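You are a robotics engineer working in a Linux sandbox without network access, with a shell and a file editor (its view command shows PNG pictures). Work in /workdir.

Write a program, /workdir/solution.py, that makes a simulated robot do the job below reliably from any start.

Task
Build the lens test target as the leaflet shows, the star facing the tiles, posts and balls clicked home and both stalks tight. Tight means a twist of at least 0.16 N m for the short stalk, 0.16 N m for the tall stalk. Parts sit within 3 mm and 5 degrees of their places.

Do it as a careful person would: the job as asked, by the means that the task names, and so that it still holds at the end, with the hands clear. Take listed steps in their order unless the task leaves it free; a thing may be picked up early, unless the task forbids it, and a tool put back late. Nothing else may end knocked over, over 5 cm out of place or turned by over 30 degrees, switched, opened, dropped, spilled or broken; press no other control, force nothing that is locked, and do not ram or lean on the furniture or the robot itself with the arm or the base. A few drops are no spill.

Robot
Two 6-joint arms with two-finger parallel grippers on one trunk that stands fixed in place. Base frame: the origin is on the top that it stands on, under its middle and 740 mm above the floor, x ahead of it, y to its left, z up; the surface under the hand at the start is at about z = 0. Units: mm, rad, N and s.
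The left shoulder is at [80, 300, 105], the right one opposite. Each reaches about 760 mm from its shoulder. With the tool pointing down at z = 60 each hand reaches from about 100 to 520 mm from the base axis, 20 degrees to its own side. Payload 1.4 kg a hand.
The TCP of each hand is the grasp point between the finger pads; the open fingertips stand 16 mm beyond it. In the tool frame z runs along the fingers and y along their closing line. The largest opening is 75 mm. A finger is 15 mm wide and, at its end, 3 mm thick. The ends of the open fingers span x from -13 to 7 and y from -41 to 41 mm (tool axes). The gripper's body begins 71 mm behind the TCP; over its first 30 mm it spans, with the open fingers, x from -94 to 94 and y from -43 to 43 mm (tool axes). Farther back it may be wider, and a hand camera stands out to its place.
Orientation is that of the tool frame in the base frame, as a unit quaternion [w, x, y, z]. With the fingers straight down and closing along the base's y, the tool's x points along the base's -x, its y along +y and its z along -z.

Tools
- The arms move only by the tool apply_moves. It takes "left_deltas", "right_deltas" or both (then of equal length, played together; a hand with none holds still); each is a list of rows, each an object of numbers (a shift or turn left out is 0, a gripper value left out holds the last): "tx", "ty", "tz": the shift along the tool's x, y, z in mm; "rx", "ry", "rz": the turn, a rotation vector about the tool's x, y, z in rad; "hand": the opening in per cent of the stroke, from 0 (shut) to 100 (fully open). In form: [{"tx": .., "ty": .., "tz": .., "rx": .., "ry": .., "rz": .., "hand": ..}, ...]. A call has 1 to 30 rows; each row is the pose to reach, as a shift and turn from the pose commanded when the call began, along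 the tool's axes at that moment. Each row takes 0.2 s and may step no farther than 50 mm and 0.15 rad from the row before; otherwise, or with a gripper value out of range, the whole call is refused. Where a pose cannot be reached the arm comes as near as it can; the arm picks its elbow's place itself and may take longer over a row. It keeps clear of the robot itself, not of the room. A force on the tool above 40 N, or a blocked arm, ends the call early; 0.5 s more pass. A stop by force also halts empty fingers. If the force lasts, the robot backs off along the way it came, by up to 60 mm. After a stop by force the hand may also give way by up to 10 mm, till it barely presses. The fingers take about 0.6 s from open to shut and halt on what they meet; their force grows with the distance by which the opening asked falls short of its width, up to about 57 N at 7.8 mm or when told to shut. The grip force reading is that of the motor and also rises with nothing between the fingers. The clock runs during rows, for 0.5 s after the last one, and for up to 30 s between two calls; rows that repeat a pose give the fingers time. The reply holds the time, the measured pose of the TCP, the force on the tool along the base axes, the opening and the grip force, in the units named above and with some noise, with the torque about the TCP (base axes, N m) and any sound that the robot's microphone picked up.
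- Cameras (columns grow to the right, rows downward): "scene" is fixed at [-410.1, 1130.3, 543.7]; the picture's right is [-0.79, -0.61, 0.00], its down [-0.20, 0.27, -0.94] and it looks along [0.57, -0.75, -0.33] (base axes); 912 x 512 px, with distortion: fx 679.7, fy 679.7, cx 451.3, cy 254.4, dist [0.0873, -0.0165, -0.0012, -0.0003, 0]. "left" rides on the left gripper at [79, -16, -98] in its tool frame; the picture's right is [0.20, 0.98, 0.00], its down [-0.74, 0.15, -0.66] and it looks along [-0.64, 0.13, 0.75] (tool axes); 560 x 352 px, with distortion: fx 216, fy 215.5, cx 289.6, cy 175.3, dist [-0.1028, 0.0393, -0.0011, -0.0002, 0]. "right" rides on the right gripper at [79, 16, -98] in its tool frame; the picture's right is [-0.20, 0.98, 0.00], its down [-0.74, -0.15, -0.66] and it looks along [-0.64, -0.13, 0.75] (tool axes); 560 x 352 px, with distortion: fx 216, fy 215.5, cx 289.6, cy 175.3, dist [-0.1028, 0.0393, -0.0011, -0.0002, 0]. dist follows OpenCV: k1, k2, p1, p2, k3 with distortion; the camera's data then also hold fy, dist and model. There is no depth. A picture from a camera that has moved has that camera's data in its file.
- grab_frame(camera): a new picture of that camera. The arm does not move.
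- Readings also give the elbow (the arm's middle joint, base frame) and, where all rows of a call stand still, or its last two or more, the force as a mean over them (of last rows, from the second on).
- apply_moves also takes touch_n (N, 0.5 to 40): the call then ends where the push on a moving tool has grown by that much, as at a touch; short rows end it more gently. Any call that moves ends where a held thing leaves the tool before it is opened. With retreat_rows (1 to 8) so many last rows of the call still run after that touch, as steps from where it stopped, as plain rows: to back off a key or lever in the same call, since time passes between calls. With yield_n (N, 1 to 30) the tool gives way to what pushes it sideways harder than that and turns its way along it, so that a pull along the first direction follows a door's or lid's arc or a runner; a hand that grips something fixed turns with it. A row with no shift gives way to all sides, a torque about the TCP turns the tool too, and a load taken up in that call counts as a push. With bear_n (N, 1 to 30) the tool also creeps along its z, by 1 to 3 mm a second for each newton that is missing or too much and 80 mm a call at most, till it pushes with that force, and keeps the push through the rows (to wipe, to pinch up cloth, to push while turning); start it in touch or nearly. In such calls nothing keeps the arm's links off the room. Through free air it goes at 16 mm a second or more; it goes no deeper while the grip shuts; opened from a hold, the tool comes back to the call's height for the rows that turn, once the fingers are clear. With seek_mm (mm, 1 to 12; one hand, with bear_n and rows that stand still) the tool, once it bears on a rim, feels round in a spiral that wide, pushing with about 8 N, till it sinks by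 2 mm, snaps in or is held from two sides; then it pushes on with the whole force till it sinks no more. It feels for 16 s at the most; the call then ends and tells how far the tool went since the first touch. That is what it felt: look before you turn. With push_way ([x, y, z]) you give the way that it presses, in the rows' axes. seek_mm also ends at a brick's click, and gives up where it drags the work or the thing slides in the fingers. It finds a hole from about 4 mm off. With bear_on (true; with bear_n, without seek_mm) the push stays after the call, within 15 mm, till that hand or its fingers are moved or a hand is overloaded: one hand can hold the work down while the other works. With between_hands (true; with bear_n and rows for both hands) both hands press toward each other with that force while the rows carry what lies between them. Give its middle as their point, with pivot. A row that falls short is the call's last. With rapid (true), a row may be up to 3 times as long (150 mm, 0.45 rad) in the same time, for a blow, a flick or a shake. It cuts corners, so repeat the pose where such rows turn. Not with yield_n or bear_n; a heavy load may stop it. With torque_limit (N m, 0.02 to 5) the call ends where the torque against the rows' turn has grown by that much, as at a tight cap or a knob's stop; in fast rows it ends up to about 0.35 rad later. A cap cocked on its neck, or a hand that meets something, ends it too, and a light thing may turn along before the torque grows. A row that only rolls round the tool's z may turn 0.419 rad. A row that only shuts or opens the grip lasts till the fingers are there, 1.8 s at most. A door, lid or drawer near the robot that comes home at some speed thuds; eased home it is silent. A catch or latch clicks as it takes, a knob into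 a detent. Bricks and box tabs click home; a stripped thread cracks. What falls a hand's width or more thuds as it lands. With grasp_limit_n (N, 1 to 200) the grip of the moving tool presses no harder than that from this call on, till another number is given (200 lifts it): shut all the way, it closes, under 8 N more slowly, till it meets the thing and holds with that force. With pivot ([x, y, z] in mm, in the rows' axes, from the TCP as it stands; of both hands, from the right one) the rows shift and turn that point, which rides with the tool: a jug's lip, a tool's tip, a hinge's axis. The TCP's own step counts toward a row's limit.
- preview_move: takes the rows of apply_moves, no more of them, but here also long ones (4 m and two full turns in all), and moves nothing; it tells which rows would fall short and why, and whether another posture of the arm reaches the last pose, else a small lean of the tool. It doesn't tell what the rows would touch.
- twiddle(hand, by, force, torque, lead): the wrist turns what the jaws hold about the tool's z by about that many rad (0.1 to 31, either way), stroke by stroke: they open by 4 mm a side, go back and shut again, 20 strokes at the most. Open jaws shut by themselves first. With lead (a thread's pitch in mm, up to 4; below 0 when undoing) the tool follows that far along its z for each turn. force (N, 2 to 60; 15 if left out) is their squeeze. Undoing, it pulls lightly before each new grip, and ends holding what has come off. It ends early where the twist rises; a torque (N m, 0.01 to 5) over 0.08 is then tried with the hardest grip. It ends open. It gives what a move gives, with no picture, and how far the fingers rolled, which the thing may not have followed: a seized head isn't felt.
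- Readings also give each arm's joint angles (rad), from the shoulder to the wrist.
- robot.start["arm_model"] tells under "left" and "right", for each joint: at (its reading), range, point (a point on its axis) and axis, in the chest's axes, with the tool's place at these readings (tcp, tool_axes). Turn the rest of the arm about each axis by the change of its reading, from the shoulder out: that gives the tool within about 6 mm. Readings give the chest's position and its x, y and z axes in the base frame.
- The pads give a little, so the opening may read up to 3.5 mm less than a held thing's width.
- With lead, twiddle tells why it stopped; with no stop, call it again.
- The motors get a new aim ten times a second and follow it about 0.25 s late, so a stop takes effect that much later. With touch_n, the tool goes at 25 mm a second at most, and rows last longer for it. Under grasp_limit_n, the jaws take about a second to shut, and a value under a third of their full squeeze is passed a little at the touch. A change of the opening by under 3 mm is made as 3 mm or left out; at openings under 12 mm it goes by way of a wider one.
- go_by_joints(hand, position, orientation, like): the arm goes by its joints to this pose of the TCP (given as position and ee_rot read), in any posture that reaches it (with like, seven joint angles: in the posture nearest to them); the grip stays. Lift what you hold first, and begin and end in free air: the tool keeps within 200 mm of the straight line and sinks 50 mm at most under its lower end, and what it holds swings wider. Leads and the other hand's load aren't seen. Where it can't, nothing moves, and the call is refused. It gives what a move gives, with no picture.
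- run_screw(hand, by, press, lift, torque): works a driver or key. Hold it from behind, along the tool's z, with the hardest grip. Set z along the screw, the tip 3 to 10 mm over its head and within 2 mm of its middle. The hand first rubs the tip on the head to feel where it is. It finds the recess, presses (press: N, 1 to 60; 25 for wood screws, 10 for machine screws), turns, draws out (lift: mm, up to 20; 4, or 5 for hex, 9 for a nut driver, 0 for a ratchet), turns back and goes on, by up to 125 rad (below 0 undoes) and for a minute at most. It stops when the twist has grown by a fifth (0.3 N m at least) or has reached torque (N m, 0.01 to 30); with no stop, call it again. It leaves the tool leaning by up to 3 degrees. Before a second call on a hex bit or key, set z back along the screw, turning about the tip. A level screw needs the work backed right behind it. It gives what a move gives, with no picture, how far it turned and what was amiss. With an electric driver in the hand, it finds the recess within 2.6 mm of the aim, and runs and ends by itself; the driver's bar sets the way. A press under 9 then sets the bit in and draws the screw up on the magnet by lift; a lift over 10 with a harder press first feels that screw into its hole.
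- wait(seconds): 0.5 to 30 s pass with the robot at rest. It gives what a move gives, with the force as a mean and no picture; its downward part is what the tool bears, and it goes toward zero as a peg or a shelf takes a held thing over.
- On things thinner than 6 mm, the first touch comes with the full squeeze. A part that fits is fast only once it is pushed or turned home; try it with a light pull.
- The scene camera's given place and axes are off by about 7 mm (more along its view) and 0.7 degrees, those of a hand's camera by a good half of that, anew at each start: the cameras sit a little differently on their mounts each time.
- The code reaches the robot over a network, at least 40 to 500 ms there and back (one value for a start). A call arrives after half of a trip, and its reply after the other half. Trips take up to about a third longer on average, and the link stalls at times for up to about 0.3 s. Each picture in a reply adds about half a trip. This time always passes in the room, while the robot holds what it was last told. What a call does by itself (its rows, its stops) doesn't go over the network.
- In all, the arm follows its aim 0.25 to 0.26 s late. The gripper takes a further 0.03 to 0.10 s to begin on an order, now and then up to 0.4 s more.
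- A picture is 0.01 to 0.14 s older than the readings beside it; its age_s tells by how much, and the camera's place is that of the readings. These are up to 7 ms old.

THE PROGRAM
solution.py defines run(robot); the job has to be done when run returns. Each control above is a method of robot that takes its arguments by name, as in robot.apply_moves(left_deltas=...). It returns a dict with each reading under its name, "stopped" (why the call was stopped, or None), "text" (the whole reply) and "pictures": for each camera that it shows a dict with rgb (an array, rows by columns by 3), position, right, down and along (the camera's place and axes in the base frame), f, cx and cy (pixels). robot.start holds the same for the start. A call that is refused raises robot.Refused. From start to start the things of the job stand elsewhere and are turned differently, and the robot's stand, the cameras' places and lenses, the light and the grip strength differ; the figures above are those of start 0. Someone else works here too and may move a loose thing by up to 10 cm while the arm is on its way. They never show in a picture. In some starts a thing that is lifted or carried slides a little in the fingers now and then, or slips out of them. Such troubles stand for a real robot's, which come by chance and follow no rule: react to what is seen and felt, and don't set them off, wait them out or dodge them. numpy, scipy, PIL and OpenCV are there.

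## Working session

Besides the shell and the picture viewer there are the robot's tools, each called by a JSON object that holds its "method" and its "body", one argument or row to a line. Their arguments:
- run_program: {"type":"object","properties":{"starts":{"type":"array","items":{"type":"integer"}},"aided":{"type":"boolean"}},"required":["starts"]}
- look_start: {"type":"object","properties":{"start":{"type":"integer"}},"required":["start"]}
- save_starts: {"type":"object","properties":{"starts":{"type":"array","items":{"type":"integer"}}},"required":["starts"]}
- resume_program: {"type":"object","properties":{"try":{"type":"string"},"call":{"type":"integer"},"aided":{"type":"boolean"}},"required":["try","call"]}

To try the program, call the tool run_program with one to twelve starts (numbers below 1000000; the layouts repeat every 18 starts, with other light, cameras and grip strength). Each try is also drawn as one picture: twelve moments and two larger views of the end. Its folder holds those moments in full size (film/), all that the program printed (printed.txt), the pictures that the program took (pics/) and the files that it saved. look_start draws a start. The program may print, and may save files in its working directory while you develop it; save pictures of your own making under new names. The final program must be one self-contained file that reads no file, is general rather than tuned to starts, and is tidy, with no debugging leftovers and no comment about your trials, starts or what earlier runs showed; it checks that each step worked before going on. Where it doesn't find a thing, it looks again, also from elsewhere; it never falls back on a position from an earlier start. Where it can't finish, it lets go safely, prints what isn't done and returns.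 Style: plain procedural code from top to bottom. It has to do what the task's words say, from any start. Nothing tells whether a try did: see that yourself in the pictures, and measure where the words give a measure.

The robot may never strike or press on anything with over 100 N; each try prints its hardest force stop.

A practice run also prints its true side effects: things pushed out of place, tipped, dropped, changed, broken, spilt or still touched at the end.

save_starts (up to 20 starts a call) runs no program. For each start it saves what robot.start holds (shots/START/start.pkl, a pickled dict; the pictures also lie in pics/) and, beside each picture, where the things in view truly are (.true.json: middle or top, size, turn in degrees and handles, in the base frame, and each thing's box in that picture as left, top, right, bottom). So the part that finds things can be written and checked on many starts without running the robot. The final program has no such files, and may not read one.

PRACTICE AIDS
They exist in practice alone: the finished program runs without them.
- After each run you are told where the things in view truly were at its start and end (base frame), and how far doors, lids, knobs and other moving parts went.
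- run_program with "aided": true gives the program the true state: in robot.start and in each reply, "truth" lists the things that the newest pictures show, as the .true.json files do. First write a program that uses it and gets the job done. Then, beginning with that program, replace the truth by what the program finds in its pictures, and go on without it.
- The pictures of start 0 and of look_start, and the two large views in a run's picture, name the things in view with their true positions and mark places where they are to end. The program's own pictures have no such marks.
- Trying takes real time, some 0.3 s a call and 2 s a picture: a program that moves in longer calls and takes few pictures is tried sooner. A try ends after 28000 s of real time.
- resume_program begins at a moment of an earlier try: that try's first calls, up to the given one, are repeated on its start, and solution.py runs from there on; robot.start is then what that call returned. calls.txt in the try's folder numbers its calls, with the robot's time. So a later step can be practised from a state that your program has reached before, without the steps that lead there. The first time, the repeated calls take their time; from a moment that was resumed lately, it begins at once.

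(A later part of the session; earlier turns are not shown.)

```bash
cd /workdir/src; cat 84_take* 88_finish* 90_run*
```

```text
# ---------------------------------------------------------------- taking a part

def spot_again(world, arm, part, loose):
    """Fits a part in a new close view and, if it lies loose, makes sure that it still is where it was."""
    view, prior = snap(world, arm), belief((2, 2, 0.6), (1, 1, 6)) if loose else belief(1.2, 1)
    starts = [shifted(part.at, aside * tool_now(arm)[:3, 1]) for aside in (0, -4, 4)]
    result = appraise(world, part, starts, [view], prior, 0.01, rounds=1)
    trace("spot", part.name, result.score, result.score and result.support, result.score and gap(result.at, part.at) / [1, 1, 1, DEG, DEG, DEG], view=view, items=[(part.form, getattr(result, "at", part.at))])  # dev
    if credible(part, result) and np.linalg.norm(carry(result.at, part.form.centre) - carry(part.at, part.form.centre)) < 9:
        part.at = squared(world, part, nearest_alike(part, result.at, part.at))
    elif loose:
        raise Failed(f"the {part.name} is not where it was")


def pinch(world, arm, tool, width, name, back=STANDOFF):
    """Takes the open fingers straight on to a tool pose and shuts them on something so wide. Else they open and draw back.
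    The joints' friction can feel like a touch, so the hand goes on after one for as long as it gets further."""
    opening = arm.width
    glide(world, arm, backed(tool, 24))
    settle(world, arm, backed(tool, 24), 1.6)
    left, stalls = 24, 0
    while left > 2.5 and stalls < 2:
        touched = glide(world, arm, tool, 5, touch_n=12)["stopped"]
        left, before = (inverse(tool_now(arm)) @ tool)[2, 3] if touched else 0, left
        stalls += left > before - 2
    if left < 4:
        settle(world, arm, tool, 1.6)
        set_fingers(world, arm, 0)
        if max(width - 4.5, 1) < arm.width < width + 2.5:
            return
        set_fingers(world, arm, max(opening, arm.width + RELEASE_GAP))
    glide(world, arm, backed(tool, back))
    raise Failed(f"the fingers did not get the {name}")


def grip(world, part, plan, loose):
    """Goes to a part, looks at it and shuts the fingers on it.
    If that fails, the part counts as lost and the grip is shunned from then on."""
    arm, tool, part.last, part.lost = plan.arm, part.at @ plan.grip, part.at[:3, 3], True
    part.shunned.append((arm.name, tool))
    travel(world, arm, joints_for(arm, backed(tool, plan.standoff))[0], plan.opening)
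    spot_again(world, arm, part, loose)
    tool = part.at @ plan.grip
    pinch(world, arm, tool, plan.width, part.name, plan.standoff)
    part.shunned.pop()
    grasp = pose(-(inverse(tool) @ tool_now(arm))[:3, 3] * [1, 0, 1]) @ spin(EY, -gap(inverse(tool) @ tool_now(arm), np.eye(4))[4])
    arm.load, arm.held_width, part.at, part.lost = part, arm.width, None, False
    arm.grasp = arm.taken = grasp @ plan.grasp


def check_hold(world, arm, witnesses=()):
    fit_held(world, arm, [snap(world, one) for one in (arm, *witnesses)], tool_now(arm))
    arm.taken = arm.grasp


def let_go(world, arm, back=30):
    """Opens the fingers a little and draws them back off the part."""
    part, at = arm.load, held_pose(arm)
    set_fingers(world, arm, arm.width + 1 + RELEASE_GAP)
    arm.load = None
    glide(world, arm, backed(tool_now(arm), back))
    return at


def lift(world, arm):
    """Lifts the gripped part. If it jams in its holder, the hand yields to where it has been pulled, and tries again."""
    part, height = arm.load, tool_now(arm)[2, 3] + LIFT
    for _ in range(4):
        drive_to(world, arm, shifted(tool_now(arm), (height - tool_now(arm)[2, 3]) * EZ), 9)
        if tool_now(arm)[2, 3] > height - 10:
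            return
        trace("JAM", arm.force, height - tool_now(arm)[2, 3])  # dev
        drive_to(world, arm, shifted(tool_now(arm), np.clip(0.3 * arm.force * [1, 1, 0], -2, 2) - 3 * EZ), 9)
    part.at, part.lost = let_go(world, arm), True
    raise Failed(f"the {part.name} did not come along")


def take(world, part, plan):
    park(world, world.arms[OTHER[plan.arm.name]])
    grip(world, part, plan, not in_holder(world, part, part.at[:3, 3]))
    lift(world, plan.arm)
    check_hold(world, plan.arm)


def holding(arm):
    """The present grip, as a list of one."""
    return Record(at=inverse(arm.grasp)[None], width=np.array([arm.width + 1]), cost=0, ease=2.5)


def carry_to(world, arm, at):
    travel(world, arm, joints_for(arm, at @ inverse(arm.grasp))[0])


def new_meeting(world, giver):
    """A hand-over from the present grip: if it can be, to a grip with which the other hand can seat the part."""
    part, calm = giver.load, at_rest(world)
    costs = np.minimum(seat_costs(calm, calm.arms[OTHER[giver.name]], part, part.grips)[0], 20 + part.grips.cost)
    passing = best_meeting(calm, part, calm.arms[giver.name], holding(giver), costs[None], np.inf)
    if passing is None:
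        raise Failed(f"the other hand cannot take the {part.name}")
    return passing


def hand_over(world, giver, passing):
    """Passes what one hand holds to the other."""
    part, taker = giver.load, world.arms[OTHER[giver.name]]
    park(world, taker)
    carry_to(world, giver, passing.at)
    check_hold(world, giver)
    part.at, tool, width = nearest_alike(part, held_pose(giver), passing.at), part.grips.at[passing.second], part.grips.width[passing.second]
    try:
        grip(world, part, Record(arm=taker, grip=tool, grasp=inverse(tool), width=width, opening=width + WIDE_GAP,
                                 standoff=standoff(part, tool)), False)
    finally:
        part.at = None
    let_go(world, giver, standoff(part, inverse(giver.grasp)))
    park(world, giver)
    check_hold(world, taker)
    return taker
# ---------------------------------------------------------------- checking a part and making it fast

def sits_home(world, part, views):
    """Whether the views show the part in its place; None if they show too little of that place."""
    seat, screens = nearest_alike(part, world.base @ part.seat, part.at), known_things(world, part)

    def near(at):
        miss = gap(at @ pose(part.form.centre), nearest_alike(part, seat, at) @ pose(part.form.centre))
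        trace("miss", part.name, miss / [1, 1, 1, DEG, DEG, DEG])  # dev
        return np.linalg.norm(miss[:3]) < 3 and np.linalg.norm(miss[3:]) < 5 * DEG

    if part.kind == "chart":
        seen = fit_print(views, seat, screens)
        if seen: trace("seated", part.name, seen.support, seen.count, view=views[0], items=[(part.form, seen.at)])  # dev
        return seen and bool(seen.support > 0.5 and near(seen.at))
    home = fit_shape(part.form, seat, views, (3, 2, 2), belief(0.6, 0.8), None, screens, 0.5)
    if home.count < 25:
        return None
    starts = [home.at] + [nudge(seat, (x, y, ENTRY[part.kind], 0, 0, 0)) for x, y in ((0, 0), (3, 3), (3, -3), (-3, 3), (-3, -3))]
    free = fits(part.form, starts, views, (6, 4, 3, 2), belief(4, 7), None, screens)
    trace("seated", part.name, home.support, home.count, "free", free.support, view=views[0], items=[(part.form, free.at), (part.form, home.at)])  # dev
    return bool(home.support > 0.48 and (near(free.at) or home.support > 0.75 * free.support))


def check_seated(world, part, views):
    """Makes sure from these anchored views, or in doubt from new ones all round, that a part sits in its place.
    Else it counts as lying loose somewhere near."""
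    for _ in range(2):
        if views and sits_home(world, part, views):
            return
        views = look_round(world, part.at[:3, 3])
        anchor(world, views)
    if sits_home(world, part, views) is False:
        part.placed, part.lost, part.last = False, True, part.at[:3, 3]
        raise Failed(f"the {part.name} does not sit in its place")


def approach(world, part, paths, stations, opening):
    """Brings the better hand up to the best of several paths of tool poses, given in the frame of a part on the base.
    Gives that arm, and that path as the arm's readings have it."""
    arms = list(world.arms.values())
    costs = np.array([strain(at_rest(world), arm, part, part.at @ stations, np.full(len(paths), opening)) for arm in arms])
    costs += 3 * (1 + paths[:, 0, 2, 2]) + world.dice.uniform(0, 0.2, costs.shape)
    which, best = np.unravel_index(costs.argmin(), costs.shape)
    trace("approach", arms[which].name, costs.min(), paths[best, 0, :3, 2])  # dev
    if not np.isfinite(costs.min()):
        raise Failed(f"no hand gets at the {part.name}")
    park(world, arms[1 - which])
    travel(world, arms[which], joints_for(arms[which], backed(part.at @ paths[best, 0], STANDOFF))[0], opening)
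    patch = anchor(world, [snap(world, arms[which])])
    return arms[which], inverse(patch) @ part.at @ paths[best]


def push_home(world, part):
    """Presses a post or a ball from above with the fingertips, one on each side of its top, till it clicks."""
    top = (POST_HEIGHT if part.kind == "post" else BALL_MIDDLE + 18) * EZ
    grips = np.array([grip[0] for grip in pinches((0,), 0, [(*top, 14.6, 0)], range(-30, 31, 10))])
    paths = (turned_alike(part, np.eye(4))[:, None] @ grips).reshape(-1, 1, 4, 4)
    arm, (tool,) = approach(world, part, paths, np.concatenate([paths, backed(paths, STANDOFF)], 1), 12)
    snaps = world.snaps
    glide(world, arm, shifted(tool, 6 * EZ))
    settle(world, arm, shifted(tool, 6 * EZ), 1.4)
    glide(world, arm, tool, 3)
    press(world, arm, tool, carry(tool, (-1, 0, 14.6)), range(4, 37, 4))
    drive_to(world, arm, shifted(tool, 25 * EZ), 12)
    part.fast = world.snaps > snaps
    if not part.fast:
        check_seated(world, part, [])
        raise Failed(f"the {part.name} does not click home")


def tighten(world, part):
    """Takes a stalk by its knurled foot and turns it in small steps, till the twist shows that it is tight.
    A stroke with open fingers tells how much of that twist is the joints' friction."""
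    grips = np.array([grip[0] for grip in pinches(np.arange(0, 360, 7.5), FOOT_WIDTH, [(0, 0, 9, 9, 0)], range(0, 46, 5))])
    grips = grips[room(carry(grips, BODY_SPHERES[:, :3]), BODY_SPHERES[:, 3], [(part.form, np.eye(4))]) > 8]
    paths, opening = spin(EZ, -np.arange(8) * 3 * DEG) @ grips[:, None], FOOT_WIDTH + 11
    marks = paths[:, [0, 3, 7]]
    arm, path = approach(world, part, paths, np.concatenate([marks, backed(marks, 18), backed(marks, STANDOFF)], 1), opening)
    rows = joints_for(arm, path)[0]
    pinch(world, arm, path[0], FOOT_WIDTH, part.name)
    set_fingers(world, arm, opening)
    idle = np.mean([drive(world, arm, row, 2)[arm.name + "_moment"][2] for row in rows[:5]][2:])
    for _ in range(20):
        retrace(world, arm, rows[::-2])
        drive(world, arm, rows[0], 2)
        set_fingers(world, arm, 0)
        twists = []
        while len(twists) < len(rows) - 1 and max(twists, default=0) < 2 * TIGHT:
            twists.append(drive(world, arm, rows[1 + len(twists)], 2)[arm.name + "_moment"][2] - idle)
        set_fingers(world, arm, opening)
        trace("twists", idle, np.array(twists) * 100)  # dev
        part.fast = max(twists) >= 2 * TIGHT or np.median(twists) > 1.25 * TIGHT
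        if part.fast:
            break
    glide(world, arm, backed(tool_now(arm), 30))
    if not part.fast:
        raise Failed(f"the {part.name} does not get tight")
    print(f"The {part.name} took a twist of {max(twists):.2f} N m.")


# ---------------------------------------------------------------- the job

FASTENINGS = {"post": push_home, "ball": push_home, "stalk": tighten}


def holder_of(world, part):
    return next((arm for arm in world.arms.values() if arm.load is part), None)


def move_part(world, part):
    """Takes a part one stage on: into its seat, or to where it can be gripped for that.
    A part that is still held after a mishap gets a new grip: the chart from the other hand, any other on the table."""
    for arm in world.arms.values():
        calibrate(arm)
    arm, spot = holder_of(world, part), None
    afresh = arm is not None
    if not afresh:
        if part.at is None or part.lost:
            find(world, part)
        plan = plan_for(world, part)
        trace("PLAN", part.name, plan.arm.name, plan.cost, "spot" if plan.spot is not None else "meet" if plan.passing else "direct", plan.grip[:3, 3], plan.grip[:3, 2])  # dev
        take(world, part, plan)
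        arm, spot = hand_over(world, plan.arm, plan.passing) if plan.passing else plan.arm, plan.spot
    elif part.kind == "chart":
        check_hold(world, arm, call_witness(world, arm))
        arm, afresh = hand_over(world, arm, new_meeting(world, arm)), False
    (cost,), (seat,) = seat_costs(at_rest(world), arm, part, holding(arm))
    park(world, world.arms[OTHER[arm.name]])
    if afresh or spot is not None or not np.isfinite(cost):
        if part.kind != "chart":
            set_down(world, arm, spot)
        return
    (screw_on if part.kind == "stalk" else insert)(world, arm, seat)
    let_go(world, arm)
    part.placed, part.at, part.lost = True, nearest_alike(part, world.base @ part.seat, seat), False
    if not part.fast:
        views = [snap(world, one) for one in world.arms.values() if one is arm or not is_parked(one)]
        anchor(world, views)
        check_seated(world, part, views)


def build_in(world, part):
    """Puts a part in its place and makes it fast, starting over after each mishap."""
    for _ in range(10):
        _save(world, part.name)  # dev
        try:
            if world.astray and not holder_of(world, part):
                find_base(world)
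            if not part.placed:
                move_part(world, part)
            if part.placed and not part.fast and part.kind in FASTENINGS:
                FASTENINGS[part.kind](world, part)
            if part.placed:
                return
        except world.mishaps as trouble:
            print(f"While working on the {part.name}: {trouble}.")
            trace("TROUBLE", part.name, trouble)  # dev
    raise Failed(f"the {part.name} could not be put in")


def survey(world):
    """Finds the base and the parts."""
    rise(world)
    views = [view for arm in world.arms.values() for view in tour(world, arm)]
    park(world, world.arms["right"])
    take_stock(world, views)
    take_stock_again(world, views + [view for hand in ("right", "left") for view in study_base(world, world.arms[hand])])


def stand_clear(world):
    """Puts down whatever the hands still hold and parks both arms."""
    for arm in world.arms.values():
        with contextlib.suppress(*world.mishaps):
            if arm.load:
                set_down(world, arm, None)
        with contextlib.suppress(*world.mishaps):
            park(world, arm)


def inspect(world):
    """Looks at the finished target from all round, and tells whether the parts that only rest in it are still there."""
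    views = look_round(world, carry(world.base, 30 * EZ))
    anchor(world, views)
    for part in world.parts:
        if not part.fast:
            with contextlib.suppress(Failed):
                check_seated(world, part, views)
    return all(part.placed for part in world.parts)


def run(robot):
    world = new_world(robot)
    try:
        survey(world)
        for _ in range(2):
            for part in world.parts:
                build_in(world, part)
            if inspect(world):
                break
    except world.mishaps as trouble:
        print(f"Stopped: {trouble}.")
    stand_clear(world)
    missing = [part.name for part in world.parts if not part.placed or part.kind in FASTENINGS and not part.fast]
    print("Not done: " + ", ".join(missing) + "." if missing else "The lens test target is built.")
```

```bash
cd /workdir/src; cat 10_* 20_* 30_* 32_*
```

```text
"""Builds the lens test target: tiles, posts, star chart, rail, ramp, stalks and balls, in the leaflet's order.

Poses are 4x4 matrices, lengths are in mm and angles in rad. The hand cameras fit edge models of the
parts; the target base serves as the gauge against which the soft arms' readings are corrected.
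"""
import contextlib
import functools
import itertools
from types import SimpleNamespace as Record

import cv2
import numpy as np
from scipy.spatial import ConvexHull
from scipy.spatial.distance import cdist
from scipy.spatial.transform import Rotation

DEG = np.pi / 180
EX, EY, EZ = np.eye(3)
SIDE = {"left": 1, "right": -1}
OTHER = {"left": "right", "right": "left"}


class Failed(Exception):
    """A step did not work; the text says why."""


class NoWay(Failed):
    """An arm has no clear way to a pose, or was held up on it."""


# ---------------------------------------------------------------- poses

def unit(v):
    return v / (np.linalg.norm(v, axis=-1, keepdims=True) + 1e-12)


def turn(rotvec):
    """Rotation matrices of rotation vectors."""
    rotvec = np.asarray(rotvec, float)
    return Rotation.from_rotvec(rotvec.reshape(-1, 3)).as_matrix().reshape(rotvec.shape[:-1] + (3, 3))


def pose(place=(0, 0, 0), rot=np.eye(3)):
    place = np.asarray(place, float)
    out = np.zeros(np.broadcast_shapes(place.shape[:-1], rot.shape[:-2]) + (4, 4))
    out[..., :3, :3], out[..., :3, 3], out[..., 3, 3] = rot, place, 1
    return out


def spin(axis, angle):
    """Poses turned about an axis through the origin."""
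    return pose(rot=turn(np.multiply.outer(angle, axis)))


def inverse(at):
    rot = np.swapaxes(at[..., :3, :3], -1, -2)
    return pose(-(rot @ at[..., :3, 3:])[..., 0], rot)


def carry(at, points):
    """Points given in the frame of a pose, in the outer frame."""
    points = np.asarray(points, float)
    shift = at[..., :3, 3] if points.ndim == 1 else at[..., None, :3, 3]
    return points @ np.swapaxes(at[..., :3, :3], -1, -2) + shift


def nudge(at, step):
    """A pose shifted by step[:3] and turned about its own origin by step[3:], both in outer axes."""
    step = np.asarray(step, float)
    return pose(at[..., :3, 3] + step[..., :3], turn(step[..., 3:]) @ at[..., :3, :3])


def gap(goal, at):
    """The step that nudges one pose onto another."""
    rot = goal[..., :3, :3] @ np.swapaxes(at[..., :3, :3], -1, -2)
    rotvec = Rotation.from_matrix(rot.reshape(-1, 3, 3)).as_rotvec().reshape(rot.shape[:-2] + (3,))
    return np.concatenate([goal[..., :3, 3] - at[..., :3, 3], rotvec], -1)


def shifted(at, shift):
    return pose(shift) @ at


def swing(start, end):
    """The smallest rotation that takes one direction to another."""
    axis = np.cross(unit(start), unit(end))
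    angle = np.arctan2(np.linalg.norm(axis, axis=-1), (unit(start) * unit(end)).sum(-1))
    return turn(unit(axis) * angle[..., None])


def heading(at):
    return np.arctan2(at[1, 0], at[0, 0])


def tilt(at):
    return np.arccos(np.clip(at[..., 2, 2], -1, 1))


# ---------------------------------------------------------------- arm kinematics

JOINT_LOW = np.array([-2.58, -1.535, 0.035, -1.535, -1.535, -2.059])
JOINT_HIGH = np.array([2.58, 2.059, 3.054, 1.535, 1.535, 2.059])
WRIST_TO_TCP = np.array([44.0, 0.0, 166.3])
DOWN = np.diag([-1.0, 1.0, -1.0])


def arm_foot(hand):
    return np.array([60.0, 300.0 * SIDE[hand], 0.0])


def arm_chain(hand, joints):
    """Tool pose, and a point and the axis of each joint."""
    yaw, pitch = joints[..., :1], np.cumsum(joints[..., 1:4], -1)[..., None]
    out, across = np.cos(yaw) * EX + np.sin(yaw) * EY, np.cos(yaw) * EY - np.sin(yaw) * EX
    along = np.sin(pitch) * out[..., None, :] + np.cos(pitch) * EZ
    above = np.sin(pitch) * EZ - np.cos(pitch) * out[..., None, :]
    foot = arm_foot(hand) + 105 * EZ + 0 * out
    shoulder = foot + 20 * out
    elbow = shoulder + 264 * along[..., 0, :]
    knuckle = elbow + 245 * along[..., 1, :] + 60 * above[..., 1, :]
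    wrist = knuckle + 74 * along[..., 2, :]
    rot = np.stack([above[..., 2, :], across, -along[..., 2, :]], -1)
    rot = rot @ turn(joints[..., 4:5] * EX) @ turn(joints[..., 5:] * EZ) @ DOWN
    points = np.stack([foot, shoulder, elbow, knuckle, wrist, wrist], -2)
    axes = np.stack([EZ + 0 * out, across, across, across, above[..., 2, :], -rot[..., 2]], -2)
    return pose(wrist + rot @ WRIST_TO_TCP, rot), points, axes


def arm_solve(hand, tool):
    """Joints for tool poses, and how far they keep from their ends (below 0: out of reach)."""
    wrist = carry(tool, -WRIST_TO_TCP) - arm_foot(hand) - 105 * EZ
    yaw = np.arctan2(wrist[..., 1], wrist[..., 0])
    rot = turn(-yaw[..., None] * EZ) @ tool[..., :3, :3] @ DOWN
    pitch = np.arctan2(rot[..., 0, 2], rot[..., 2, 2])
    out = np.hypot(wrist[..., 0], wrist[..., 1]) - 20 + 74 * np.sin(pitch)
    up = wrist[..., 2] + 74 * np.cos(pitch)
    fore = np.hypot(245, 60)
    stretch = (out ** 2 + up ** 2 - 264 ** 2 - fore ** 2) / (2 * 264 * fore)
    bend = np.arccos(np.clip(stretch, -1, 1))
    shoulder = np.arctan2(out, up) - np.arctan2(fore * np.sin(bend), 264 + fore * np.cos(bend))
    elbow = bend + np.arctan2(60, 245)
    joints = np.stack([yaw, shoulder, elbow, (pitch - shoulder - elbow) % (2 * np.pi) - np.pi,
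                       np.arcsin(np.clip(-rot[..., 1, 2], -1, 1)), np.arctan2(rot[..., 1, 0], rot[..., 1, 1])], -1)
    margin = np.minimum(joints - JOINT_LOW, JOINT_HIGH - joints).min(-1)
    return joints, np.minimum(margin, np.minimum(0.4 * (bend - 0.3), 0.5 * (1.35 - np.abs(joints[..., 4]))))


def read_joints(hand, reply):
    angle, side = reply[hand + "_joint angles"], SIDE[hand]
    coarse = np.array([-side * angle[0], angle[1], angle[3], angle[4], side * (angle[5] - np.pi / 2), side * angle[6]])
    tool = arm_chain(hand, coarse)[0]
    tool[:3, 3] = reply[hand + "_position"]
    fine = arm_solve(hand, tool)[0]
    return fine if np.abs(fine - coarse).max() < 0.01 else coarse


# The readings' errors: offset of the arm's foot (6), of the joints (6) and of the gripper (6),
# sag of each joint under its load (6) and play of the first joint (1).
FAULT_SPREAD = np.r_[8, 8, 3, np.array([0.5, 1, 1, 1, 0.8, 0.8, 2, 2, 2.5]) * DEG, 1.5, 1.5, 1.5,
                     np.array([0.4, 0.4, 0.4, 0.01, 0.1, 0.15, 0.6, 0.7, 0.01, 0.12]) * DEG]


def joint_loads(hand, joints):
    """Rough gravity torques on the joints in N m."""
    tool, points, axes = arm_chain(hand, joints)
    centres = np.concatenate([(points[..., 1:4, :] + points[..., 2:5, :]) / 2,
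                              carry(tool, [[-44, 0, -160], [-30, 0, -90]])], -2)
    weights = np.triu(np.ones((6, 5)), -1) * np.array([1.5, 1.0, 0.45, 0.4, 0.7]) * 9.81e-3
    lever = weights @ centres - weights.sum(1)[:, None] * points
    return (np.cross(lever, -EZ) * axes).sum(-1)


def joint_faults(arm, joints, play):
    return arm.fault[6:12] + arm.fault[18:24] * joint_loads(arm.name, joints) + arm.fault[24] * play * np.eye(6)[0]


def mounts(arm):
    """The corrections of the arm's foot (outer frame) and of its gripper (tool frame)."""
    foot = pose(arm_foot(arm.name))
    return nudge(foot, arm.fault[:6]) @ inverse(foot), nudge(np.eye(4), arm.fault[12:18])


def true_tool(arm, joints, play=0.0):
    """Where the tool truly is at these joint readings."""
    foot, gripper = mounts(arm)
    return foot @ arm_chain(arm.name, joints + joint_faults(arm, joints, play))[0] @ gripper


def joints_for(arm, tool, play=0.0):
    """The joint readings that truly give these tool poses, and their margin."""
    foot, gripper = mounts(arm)
    joints, margin = arm_solve(arm.name, inverse(foot) @ tool @ inverse(gripper))
    joints = joints - joint_faults(arm, joints, play)
    return joints, np.minimum(margin, np.minimum(joints - JOINT_LOW, JOINT_HIGH - joints).min(-1))


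def fault_slopes(arm, joints, play, point):
    """How the true pose at a point on the hand changes with each of the faults."""
    tool, points, axes = arm_chain(arm.name, joints + joint_faults(arm, joints, play))

    def hinge(origin, axis):
        return np.hstack([np.cross(axis, point - origin), axis])

    def slide(axis):
        return np.hstack([axis, 0 * axis])

    own, rows = tool[:3, :3].T, hinge(points, axes)
    return np.vstack([slide(np.eye(3)), hinge(arm_foot(arm.name), np.eye(3)), rows, slide(own), hinge(tool[:3, 3], own),
                      rows * joint_loads(arm.name, joints)[:, None], rows[:1] * play]).T


# ---------------------------------------------------------------- solids and their edges

FLAT = 1000.0


def edge_points(start, end, first, second, sharp, spacing):
    """Rows of point, direction, the two faces' normals and sharpness along an edge."""
    length = np.linalg.norm(end - start)
    count = max(1, int(round(length / spacing)))
    inset = min(0.5, (1.0 + 0.5 * spacing) / length) if count > 1 else 0.5
    points = start + np.linspace(inset, 1 - inset, count)[:, None] * (end - start)
    return np.hstack([points, np.tile(np.r_[unit(np.cross(first, second)), first, second, sharp], (count, 1))])


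def solid(corners, bevel=0.0, spacing=2.5, shade=0, colour=None):
    """A convex solid: the hull of the corners, grown by the bevel's radius.

    Edge points lie spacing apart (None: it has none). shade is 1 where the picture is known to be brighter
    beyond its outline."""
    corners = np.asarray(corners, float)
    hull = ConvexHull(corners)
    planes, face = np.unique(hull.equations.round(5) + 0.0, axis=0, return_inverse=True)
    edges = [np.zeros((0, 13))]
    for i, j in itertools.product(range(len(face)), range(3)) if spacing else ():
        first, second = planes[face[i], :3], planes[face[hull.neighbors[i, j]], :3]
        if face[i] < face[hull.neighbors[i, j]] and first @ second < 0.99999:
            start, end = corners[np.delete(hull.simplices[i], j)]
            edges.append(edge_points(start, end, first, second, first @ second < 0.6, spacing))
    return Record(planes=planes - [0, 0, 0, bevel], edges=np.vstack(edges), bevel=bevel, shade=shade, colour=colour,
                  corners=corners, low=corners.min(0) - bevel, high=corners.max(0) + bevel, ball=False)


def block(x, y, z, bevel=0.0, **more):
    return solid(list(itertools.product(*[(low + bevel, high - bevel) for low, high in (x, y, z)])), bevel, **more)


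def prism(section, half_width, **more):
    """A solid with the same section in x and z all along y."""
    return solid([(x, y, z) for y in (-half_width, half_width) for x, z in section], **more)


def ring(radius, z, centre=(0, 0), count=32):
    angle = np.arange(count) * 2 * np.pi / count
    return np.c_[centre[0] + radius * np.cos(angle), centre[1] + radius * np.sin(angle), np.full(count, z)]


def drum(profile, centre=(0, 0), bevel=0.0, **more):
    """A turned solid about z from pairs of height and radius."""
    heights = np.clip([z for z, _ in profile], profile[0][0] + bevel, profile[-1][0] - bevel)
    count = 32 if profile[0][1] > 5 else 16
    return solid(np.vstack([ring(radius - bevel, z, centre, count) for z, (_, radius) in zip(heights, profile)]), bevel, **more)


def globe(centre, radius, colour=None):
    return Record(planes=None, edges=np.zeros((0, 13)), bevel=radius, shade=0, colour=colour,
                  corners=centre[None], low=centre - radius, high=centre + radius, ball=True)


def moved(piece, shift):
    """A copy of a solid that lies a shift away."""
    planes = None if piece.ball else np.c_[piece.planes[:, :3], piece.planes[:, 3] - piece.planes[:, :3] @ shift]
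    return Record(**dict(vars(piece), planes=planes, edges=piece.edges + np.r_[shift, np.zeros(10)], corners=piece.corners + shift,
                         low=piece.low + shift, high=piece.high + shift))


def rim(corners, depth, spacing=4.0, shade=-1):
    """The edge of a hollow in a face; the corners run anticlockwise."""
    corners = np.asarray(corners, float)
    normal = unit(np.cross(corners[1] - corners[0], corners[2] - corners[1]))
    edges = [edge_points(a, b, normal, unit(np.cross(normal, b - a)), 1, spacing)
             for a, b in zip(corners, np.roll(corners, -1, 0)) if np.linalg.norm(b - a) > 1.3]
    return Record(edges=np.vstack(edges), bevel=0.0, shade=shade, depth=depth)


def mark(corners, shade, spacing=3.0):
    """The edge of a bright (1) or dark (-1) patch on a face."""
    return rim(corners, FLAT, spacing, shade)


def oblong(x, y, z, length, width):
    return np.array([[x + i * length / 2, y + j * width / 2, z] for i, j in ((1, -1), (1, 1), (-1, 1), (-1, -1))])


def shape(solids, rims=(), round_z=False, silhouette=False):
    """A rigid thing made of solids. round_z: it looks the same however it is turned about its z.
    silhouette: only its outermost edges show."""
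    pieces = list(solids) + list(rims)
    counts = [len(piece.edges) for piece in pieces]
    edges = np.vstack([piece.edges for piece in pieces])
    low, high = np.min([s.low for s in solids], 0), np.max([s.high for s in solids], 0)
    return Record(solids=list(solids), rims=list(rims), point=edges[:, :3], way=edges[:, 3:6], first=edges[:, 6:9], second=edges[:, 9:12],
                  sharp=edges[:, 12] > 0, bevel=np.repeat([piece.bevel for piece in pieces], counts),
                  shade=np.repeat([piece.shade for piece in pieces], counts),
                  depth=np.repeat([getattr(piece, "depth", 0.0) for piece in pieces], counts),
                  low=low, high=high, centre=(low + high) / 2, radius=np.linalg.norm(high - low) / 2,
                  round_z=round_z, silhouette=silhouette)


def outline(form, eye, focal):
    """The edges of a shape that face an eye in its own frame: points, directions, shades, and which are its contour."""
    sight = eye - form.point
    distance = np.linalg.norm(sight, axis=1)
    sight = sight / distance[:, None]
    first, second = (form.first * sight).sum(1), (form.second * sight).sum(1)
    contour = (first > 0) != (second > 0)
    keep = contour | ((np.minimum(first, second) > 0.15) & form.sharp)
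    wall = second * form.depth * focal / distance
    keep = np.where(form.depth > 0, (first > 0.1) & ((wall < -0.4) | (wall > 1.8)), keep)
    keep = np.where(form.depth == FLAT, first > 0.3, keep)
    way = (form.way * np.where(first > 0, 1, -1)[:, None])[keep]
    outward = np.where(contour[keep, None], unit(np.cross(way, sight[keep])), unit(form.first + form.second)[keep])
    shade = np.where(contour | (form.depth > 0), form.shade, 0)
    parts = [(form.point[keep] + form.bevel[keep, None] * outward, way, shade[keep], (contour & (form.depth == 0))[keep])]
    for ball in form.solids:
        if ball.ball:
            sight = eye - ball.corners[0]
            sine = min(ball.bevel / np.linalg.norm(sight), 0.99)
            radial = ring(1, 0, count=56) @ swing(EZ, sight + 1e-6).T
            points = ball.corners[0] + ball.bevel * (radial * np.sqrt(1 - sine ** 2) + unit(sight) * sine)
            parts.append((points, np.cross(unit(sight), radial), np.zeros(56), np.ones(56, bool)))
    return [np.concatenate(column) for column in zip(*parts)]


def screened(form, eye, points, grow):
    """Which points a shape, grown by so much, hides from an eye; all in the shape's frame."""
    rays = points - eye
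    lengths = (rays * rays).sum(1)

    def passes(centre, radius):
        nearest = eye + rays * np.clip(rays @ (centre - eye) / lengths, 0, 1)[:, None]
        return ((nearest - centre) ** 2).sum(1) < radius ** 2

    hidden = np.zeros(len(points), bool)
    near = np.flatnonzero(passes(form.centre, form.radius + abs(grow)))
    for piece in form.solids if len(near) else ():
        if piece.ball:
            hidden |= passes(piece.corners[0], piece.bevel + grow)
            continue
        slope = rays[near] @ piece.planes[:, :3].T
        cut = (grow - piece.planes[:, 3] - piece.planes[:, :3] @ eye) / np.where(np.abs(slope) < 1e-9, 1e-9, slope)
        enter, leave = np.where(slope <= -1e-9, cut, 0).max(1), np.where(slope > -1e-9, cut, 1).min(1)
        hidden[near] |= np.maximum(enter, 0) < np.minimum(leave, 1)
    return hidden




# ---------------------------------------------------------------- the gripper

def camera_mount(hand):
    side = SIDE[hand]
    along = unit(np.array([-0.643, 0.1335 * side, 0.7542]))
    right = unit(np.cross(along, EZ))
    return pose([78.6, -16.3 * side, -98], np.array([right, np.cross(along, right), along]).T)


BLADE = [(6, -0.2, 15), (6, 2.7, 15), (-7.4, -0.2, 13.9), (-7.4, 2.7, 13.9), (6, -0.2, -11.8), (6, 7.5, -11.8),
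         (6, 3.3, -61.9), (6, 7.5, -61.9), (-74.4, 3.7, -61.9), (-74.4, 7.7, -61.9)]
WEDGE = [(6, 7.5, -11.8), (6, 5.5, -11.8), (-14, 1.8, -11.8), (6, 25.2, -54.1), (-50, 24.2, -54.1)]


@functools.lru_cache(maxsize=None)
def fingers_at(hand, tenths):
    solids = [block((-85, -5), (-45, 45), (-90, -70), spacing=None)]
    for side in (1, -1):
        carriage = side == SIDE[hand]
        z, y = (-64, 22.5) if carriage else (-61.9, 25.1)
        pieces = [BLADE, WEDGE + [(6, y, z), (6, 4.3, z), (-62, 3.8, z), (-62, 25.1, z)]]
        if carriage:
            pieces.append(list(itertools.product((6.5, -40), (-35.4, y), (z, -70))))
        solids += [solid((np.array(corners) + tenths / 20 * EY) * [1, side, 1], shade=1) for corners in pieces]
    for piece in solids:
        piece.edges[:, 12] = 0
    return shape(solids, silhouette=True)


def fingers(hand, width):
    """The fingers' shape in the tool frame at an opening."""
    return fingers_at(hand, round(10 * width))


# ---------------------------------------------------------------- the parts and their seats on the base

BASE_TOP, MAT_TOP, POCKET = 28.0, 8.0, 7.0
TILE_ROWS = (("black", "grey", "white"), ("yellow", "purple", "teal"), ("blue", "green", "red"))
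TILE_PLACES = {colour: (18 - 46 * row, 46 * column - 46) for row, colours in enumerate(TILE_ROWS)
               for column, colour in enumerate(colours)}
SOCKETS = {"right": (80, -85), "left": (80, 85)}
STUDS = {"short": (-68, 112.6), "tall": (5, 112.6)}
STALK_HEIGHTS = {"short": 45.0, "tall": 80.0}
RAMP_PLACE = (-35, -114)
FOOT_WIDTH, THREAD_LEAD_IN, TIGHT = 25.6, 6.5, 0.16
SOCKET_HEIGHT, STUD_HEIGHT, POST_HEIGHT, GROOVE_FOOT, BALL_MIDDLE = 12.0, 10.0, 118.0, 14.0, 26.4

# Mean and spread of brightness, redness, blueness and roughness (see tints).
COLOURS = {
    "mat": ((0, 0, 0, 0), (0.35, 0.025, 0.03, 0.03)),
    "table": ((-0.1, 0.14, -0.19, 0), (0.35, 0.035, 0.045, 0.03)),
    "white": ((0.18, -0.04, 0.11, 0.02), (0.2, 0.04, 0.05, 0.06)),
    "grey": ((-0.45, -0.04, 0.13, 0.02), (0.25, 0.04, 0.06, 0.05)),
    "black": ((-1.4, -0.02, 0.09, 0.08), (0.45, 0.08, 0.13, 0.12)),
    "yellow": ((-0.15, 0.13, -1.4, 0.02), (0.4, 0.08, 0.35, 0.08)),
    "purple": ((-0.9, 0.62, 0.82, 0.04), (0.4, 0.2, 0.25, 0.1)),
    "teal": ((-0.25, -1.15, 0.19, 0.03), (0.4, 0.35, 0.15, 0.1)),
    "blue": ((-0.85, -0.33, 0.85, 0.04), (0.4, 0.18, 0.25, 0.1)),
    "green": ((-0.35, -0.78, -0.53, 0.03), (0.4, 0.25, 0.2, 0.1)),
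    "red": ((-1.1, 1.08, 0.05, 0.04), (0.4, 0.25, 0.18, 0.1)),
    "orange": ((-0.45, 0.59, -0.55, 0.03), (0.35, 0.1, 0.2, 0.08)),
    "walnut": ((-0.85, 0.28, -0.35, 0.03), (0.35, 0.08, 0.12, 0.06)),
    "brass": ((-0.5, 0.23, -0.95, 0.08), (0.45, 0.08, 0.3, 0.08)),
    "steel": ((-0.5, 0, 0.02, 0.06), (0.3, 0.04, 0.05, 0.06)),
    "mirror": ((-0.38, 0.01, 0.03, 0.11), (0.35, 0.06, 0.1, 0.04)),
    "scale": ((0.12, -0.03, 0.09, 0.07), (0.35, 0.05, 0.07, 0.08)),
    "print": ((-0.35, -0.02, 0.08, 0.09), (0.3, 0.03, 0.04, 0.07)),
}

BASE = shape([block((-100, 100), (-150, 150), (-16.3, 0), 0.4, spacing=6, shade=1)]
             + [block((x - 12.3, x + 12.3), (y - 14.4, y + 14.4), (0, SOCKET_HEIGHT), 0.5, spacing=4) for x, y in SOCKETS.values()]
             + [drum([(0, 2.9), (STUD_HEIGHT, 2.9)], place) for place in STUDS.values()],
             [rim(oblong(x, y, 0, 29.4, 29.4), POCKET) for x, y in TILE_PLACES.values()]
             + [rim(oblong(*RAMP_PLACE, 0, 101.3, 37.3), POCKET)]
             + [rim(oblong(x, y, SOCKET_HEIGHT, 16.9, 21), SOCKET_HEIGHT) for x, y in SOCKETS.values()])
MAT = shape([block((-185, 135), (-420, 420), (-BASE_TOP, MAT_TOP - BASE_TOP), spacing=8)])
LEAFLET = shape([solid([(x + 0.28 * z, y, z - BASE_TOP) for x in (143, 260) for y in (-205, 205) for z in (0, 285)], spacing=500)])
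# Other things may lie on the table beyond the ends of the mat.
OUTSKIRTS = shape([block((-200, 400), y, (-BASE_TOP, 60), spacing=5000) for y in ((-1200, -570), (570, 1200))])
TABLE = shape([block((-2000, 2000), (-2000, 2000), (-500, 0), spacing=5000)])
HOLDER_PLACES = {"right post": (40, -265), "left post": (40, -200), "star chart": (102, -270)}
HOLDERS = shape([block((x - a, x + a), (y - b, y + b), (MAT.high[2], MAT.high[2] + height), 0.4)
                 for (x, y), (a, b, height) in zip(HOLDER_PLACES.values(), [(14, 15.5, 11.5)] * 2 + [(7.5, 87.5, 14)])])

TILES = {colour: shape([block((-13.95, 13.95), (-13.95, 13.95), (0, 17.9), 0.8, colour=colour)]) for colour in TILE_PLACES}
POST = shape([block(x, (-9.9, 9.9), (0, POST_HEIGHT), 0.4, spacing=4, colour="steel") for x in ((2.65, 8), (-8, -2.65))]
             + [block((-3, 3), (-4.8, 4.8), (0, POST_HEIGHT - 0.1), spacing=8, colour="steel"),
                drum([(POST_HEIGHT - 1, 3), (129.3, 3), (130.8, 1.8)])])
# The chart's face as it is seen, from its middle, and the black patches on it: the star's spokes and the broader bars.
FACE = pose((-2, 0, 51), np.array([-EY, EZ, -EX]).T)
INK = ([carry(spin(EZ, -spoke * 15 * DEG), np.array([(9.5, 0, 0), (9.42, -1.24, 0), (43.5, -5.73, 0), (43.9, 0, 0)]))
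        for spoke in range(24)]
       + [oblong(x, y, 0, 20.7, width) for x in (-56.25, 56.25)
          for y, width in ((39, 4.9), (27.7, 4.9), (16.8, 3.9), (7.8, 3.9), (-0.7, 2.9), (-7.5, 2.9))])
CHART = shape([block((-2, 2), (-79, 79), (0, 102), 0.4, spacing=3, colour="print")], [mark(carry(FACE, patch), -1, 6) for patch in INK])
RAIL = shape([block((-10, 10), (-100, 100), (0, 12), 0.5, spacing=3, colour="orange")],
             [rim(ring(3.7, 12, (0, y), 16), 12) for y in (-85, 85)])
SLOPE = pose((0, 0, 43.2), turn(-np.arctan(0.503) * EY))
RAMP = shape([prism([(-49.9, 0), (49.9, 0), (49.9, 68.2), (-49.9, 18)], 18.05, spacing=3),
              prism([(-49, 0), (49, 0), (49, 45), (-49, 2)], 17.8, spacing=None, colour="walnut"),
              prism([(-49, 18), (-47, 15), (49, 63), (49, 67)], 15, spacing=None, colour="scale")],
             [mark(carry(SLOPE, oblong(0.5, 0, 0.4, 109.3, 32.6)), 1)]
             + [mark(carry(SLOPE, oblong(0.5 + 25.05 * line, -7, 0.4, 1.25, 14)), -1) for line in range(-2, 3)])
STALKS = {kind: shape([drum([(0, 12.8), (14, 12.8)], bevel=0.5, colour=colour), drum([(13, 6.45), (top, 6.45)], colour=colour),
                       drum([(top - 1, 3), (top + 7.7, 3), (top + 8.9, 2)])], round_z=True)
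          for (kind, top), colour in zip(STALK_HEIGHTS.items(), ("brass", "black"))}
BALLS = {colour: shape([globe(BALL_MIDDLE * EZ, 18.95, colour), drum([(0, 9), (14, 9)], colour="black")], round_z=True)
         for colour in ("mirror", "grey")}


def new_part(kind, name, form, seat, rests, turns):
    """seat: its pose on the base. rests: the tilts (rotation vectors in degrees) in which it can lie.
    turns: in how many ways about z it fits its seat."""
    return Record(kind=kind, name=name, form=form, seat=pose(seat), rests=pose(rot=turn(np.array(rests) * DEG)), turns=turns,
                  at=None, last=None, lost=False, shunned=[], placed=False, fast=False)


def new_parts():
    """The parts in the order of the leaflet."""
    upright, over_x, over_y = (0, 0, 0), (90, 0, 0), (0, 90, 0)
    parts = [new_part("tile", colour + " tile", TILES[colour], (x, y, -POCKET), [upright, over_x], 4)
             for colour, (x, y) in TILE_PLACES.items()]
    parts += [new_part("post", side + " post", POST, (x, y, 0), [upright, over_x, over_y], 2) for side, (x, y) in SOCKETS.items()]
    x = SOCKETS["left"][0]
    parts += [new_part("chart", "star chart", CHART, (x, 0, GROOVE_FOOT), [upright], 1),
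              new_part("rail", "rail", RAIL, (x, 0, POST_HEIGHT), [upright, over_y], 2),
              new_part("ramp", "ramp", RAMP, (*RAMP_PLACE, -POCKET), [upright, over_x, (-90, 0, 0)], 1)]
    parts += [new_part("stalk", kind + " stalk", STALKS[kind], (x, y, 0), [upright, (0, lying, 0)], 24)
              for (kind, (x, y)), lying in zip(STUDS.items(), (101.5, 95.5))]
    parts += [new_part("ball", colour + " ball", BALLS[colour], (*STUDS[kind], STALK_HEIGHTS[kind]), [(0, 77, 0), upright], 24)
              for colour, kind in zip(BALLS, STUDS)]
    return parts
```

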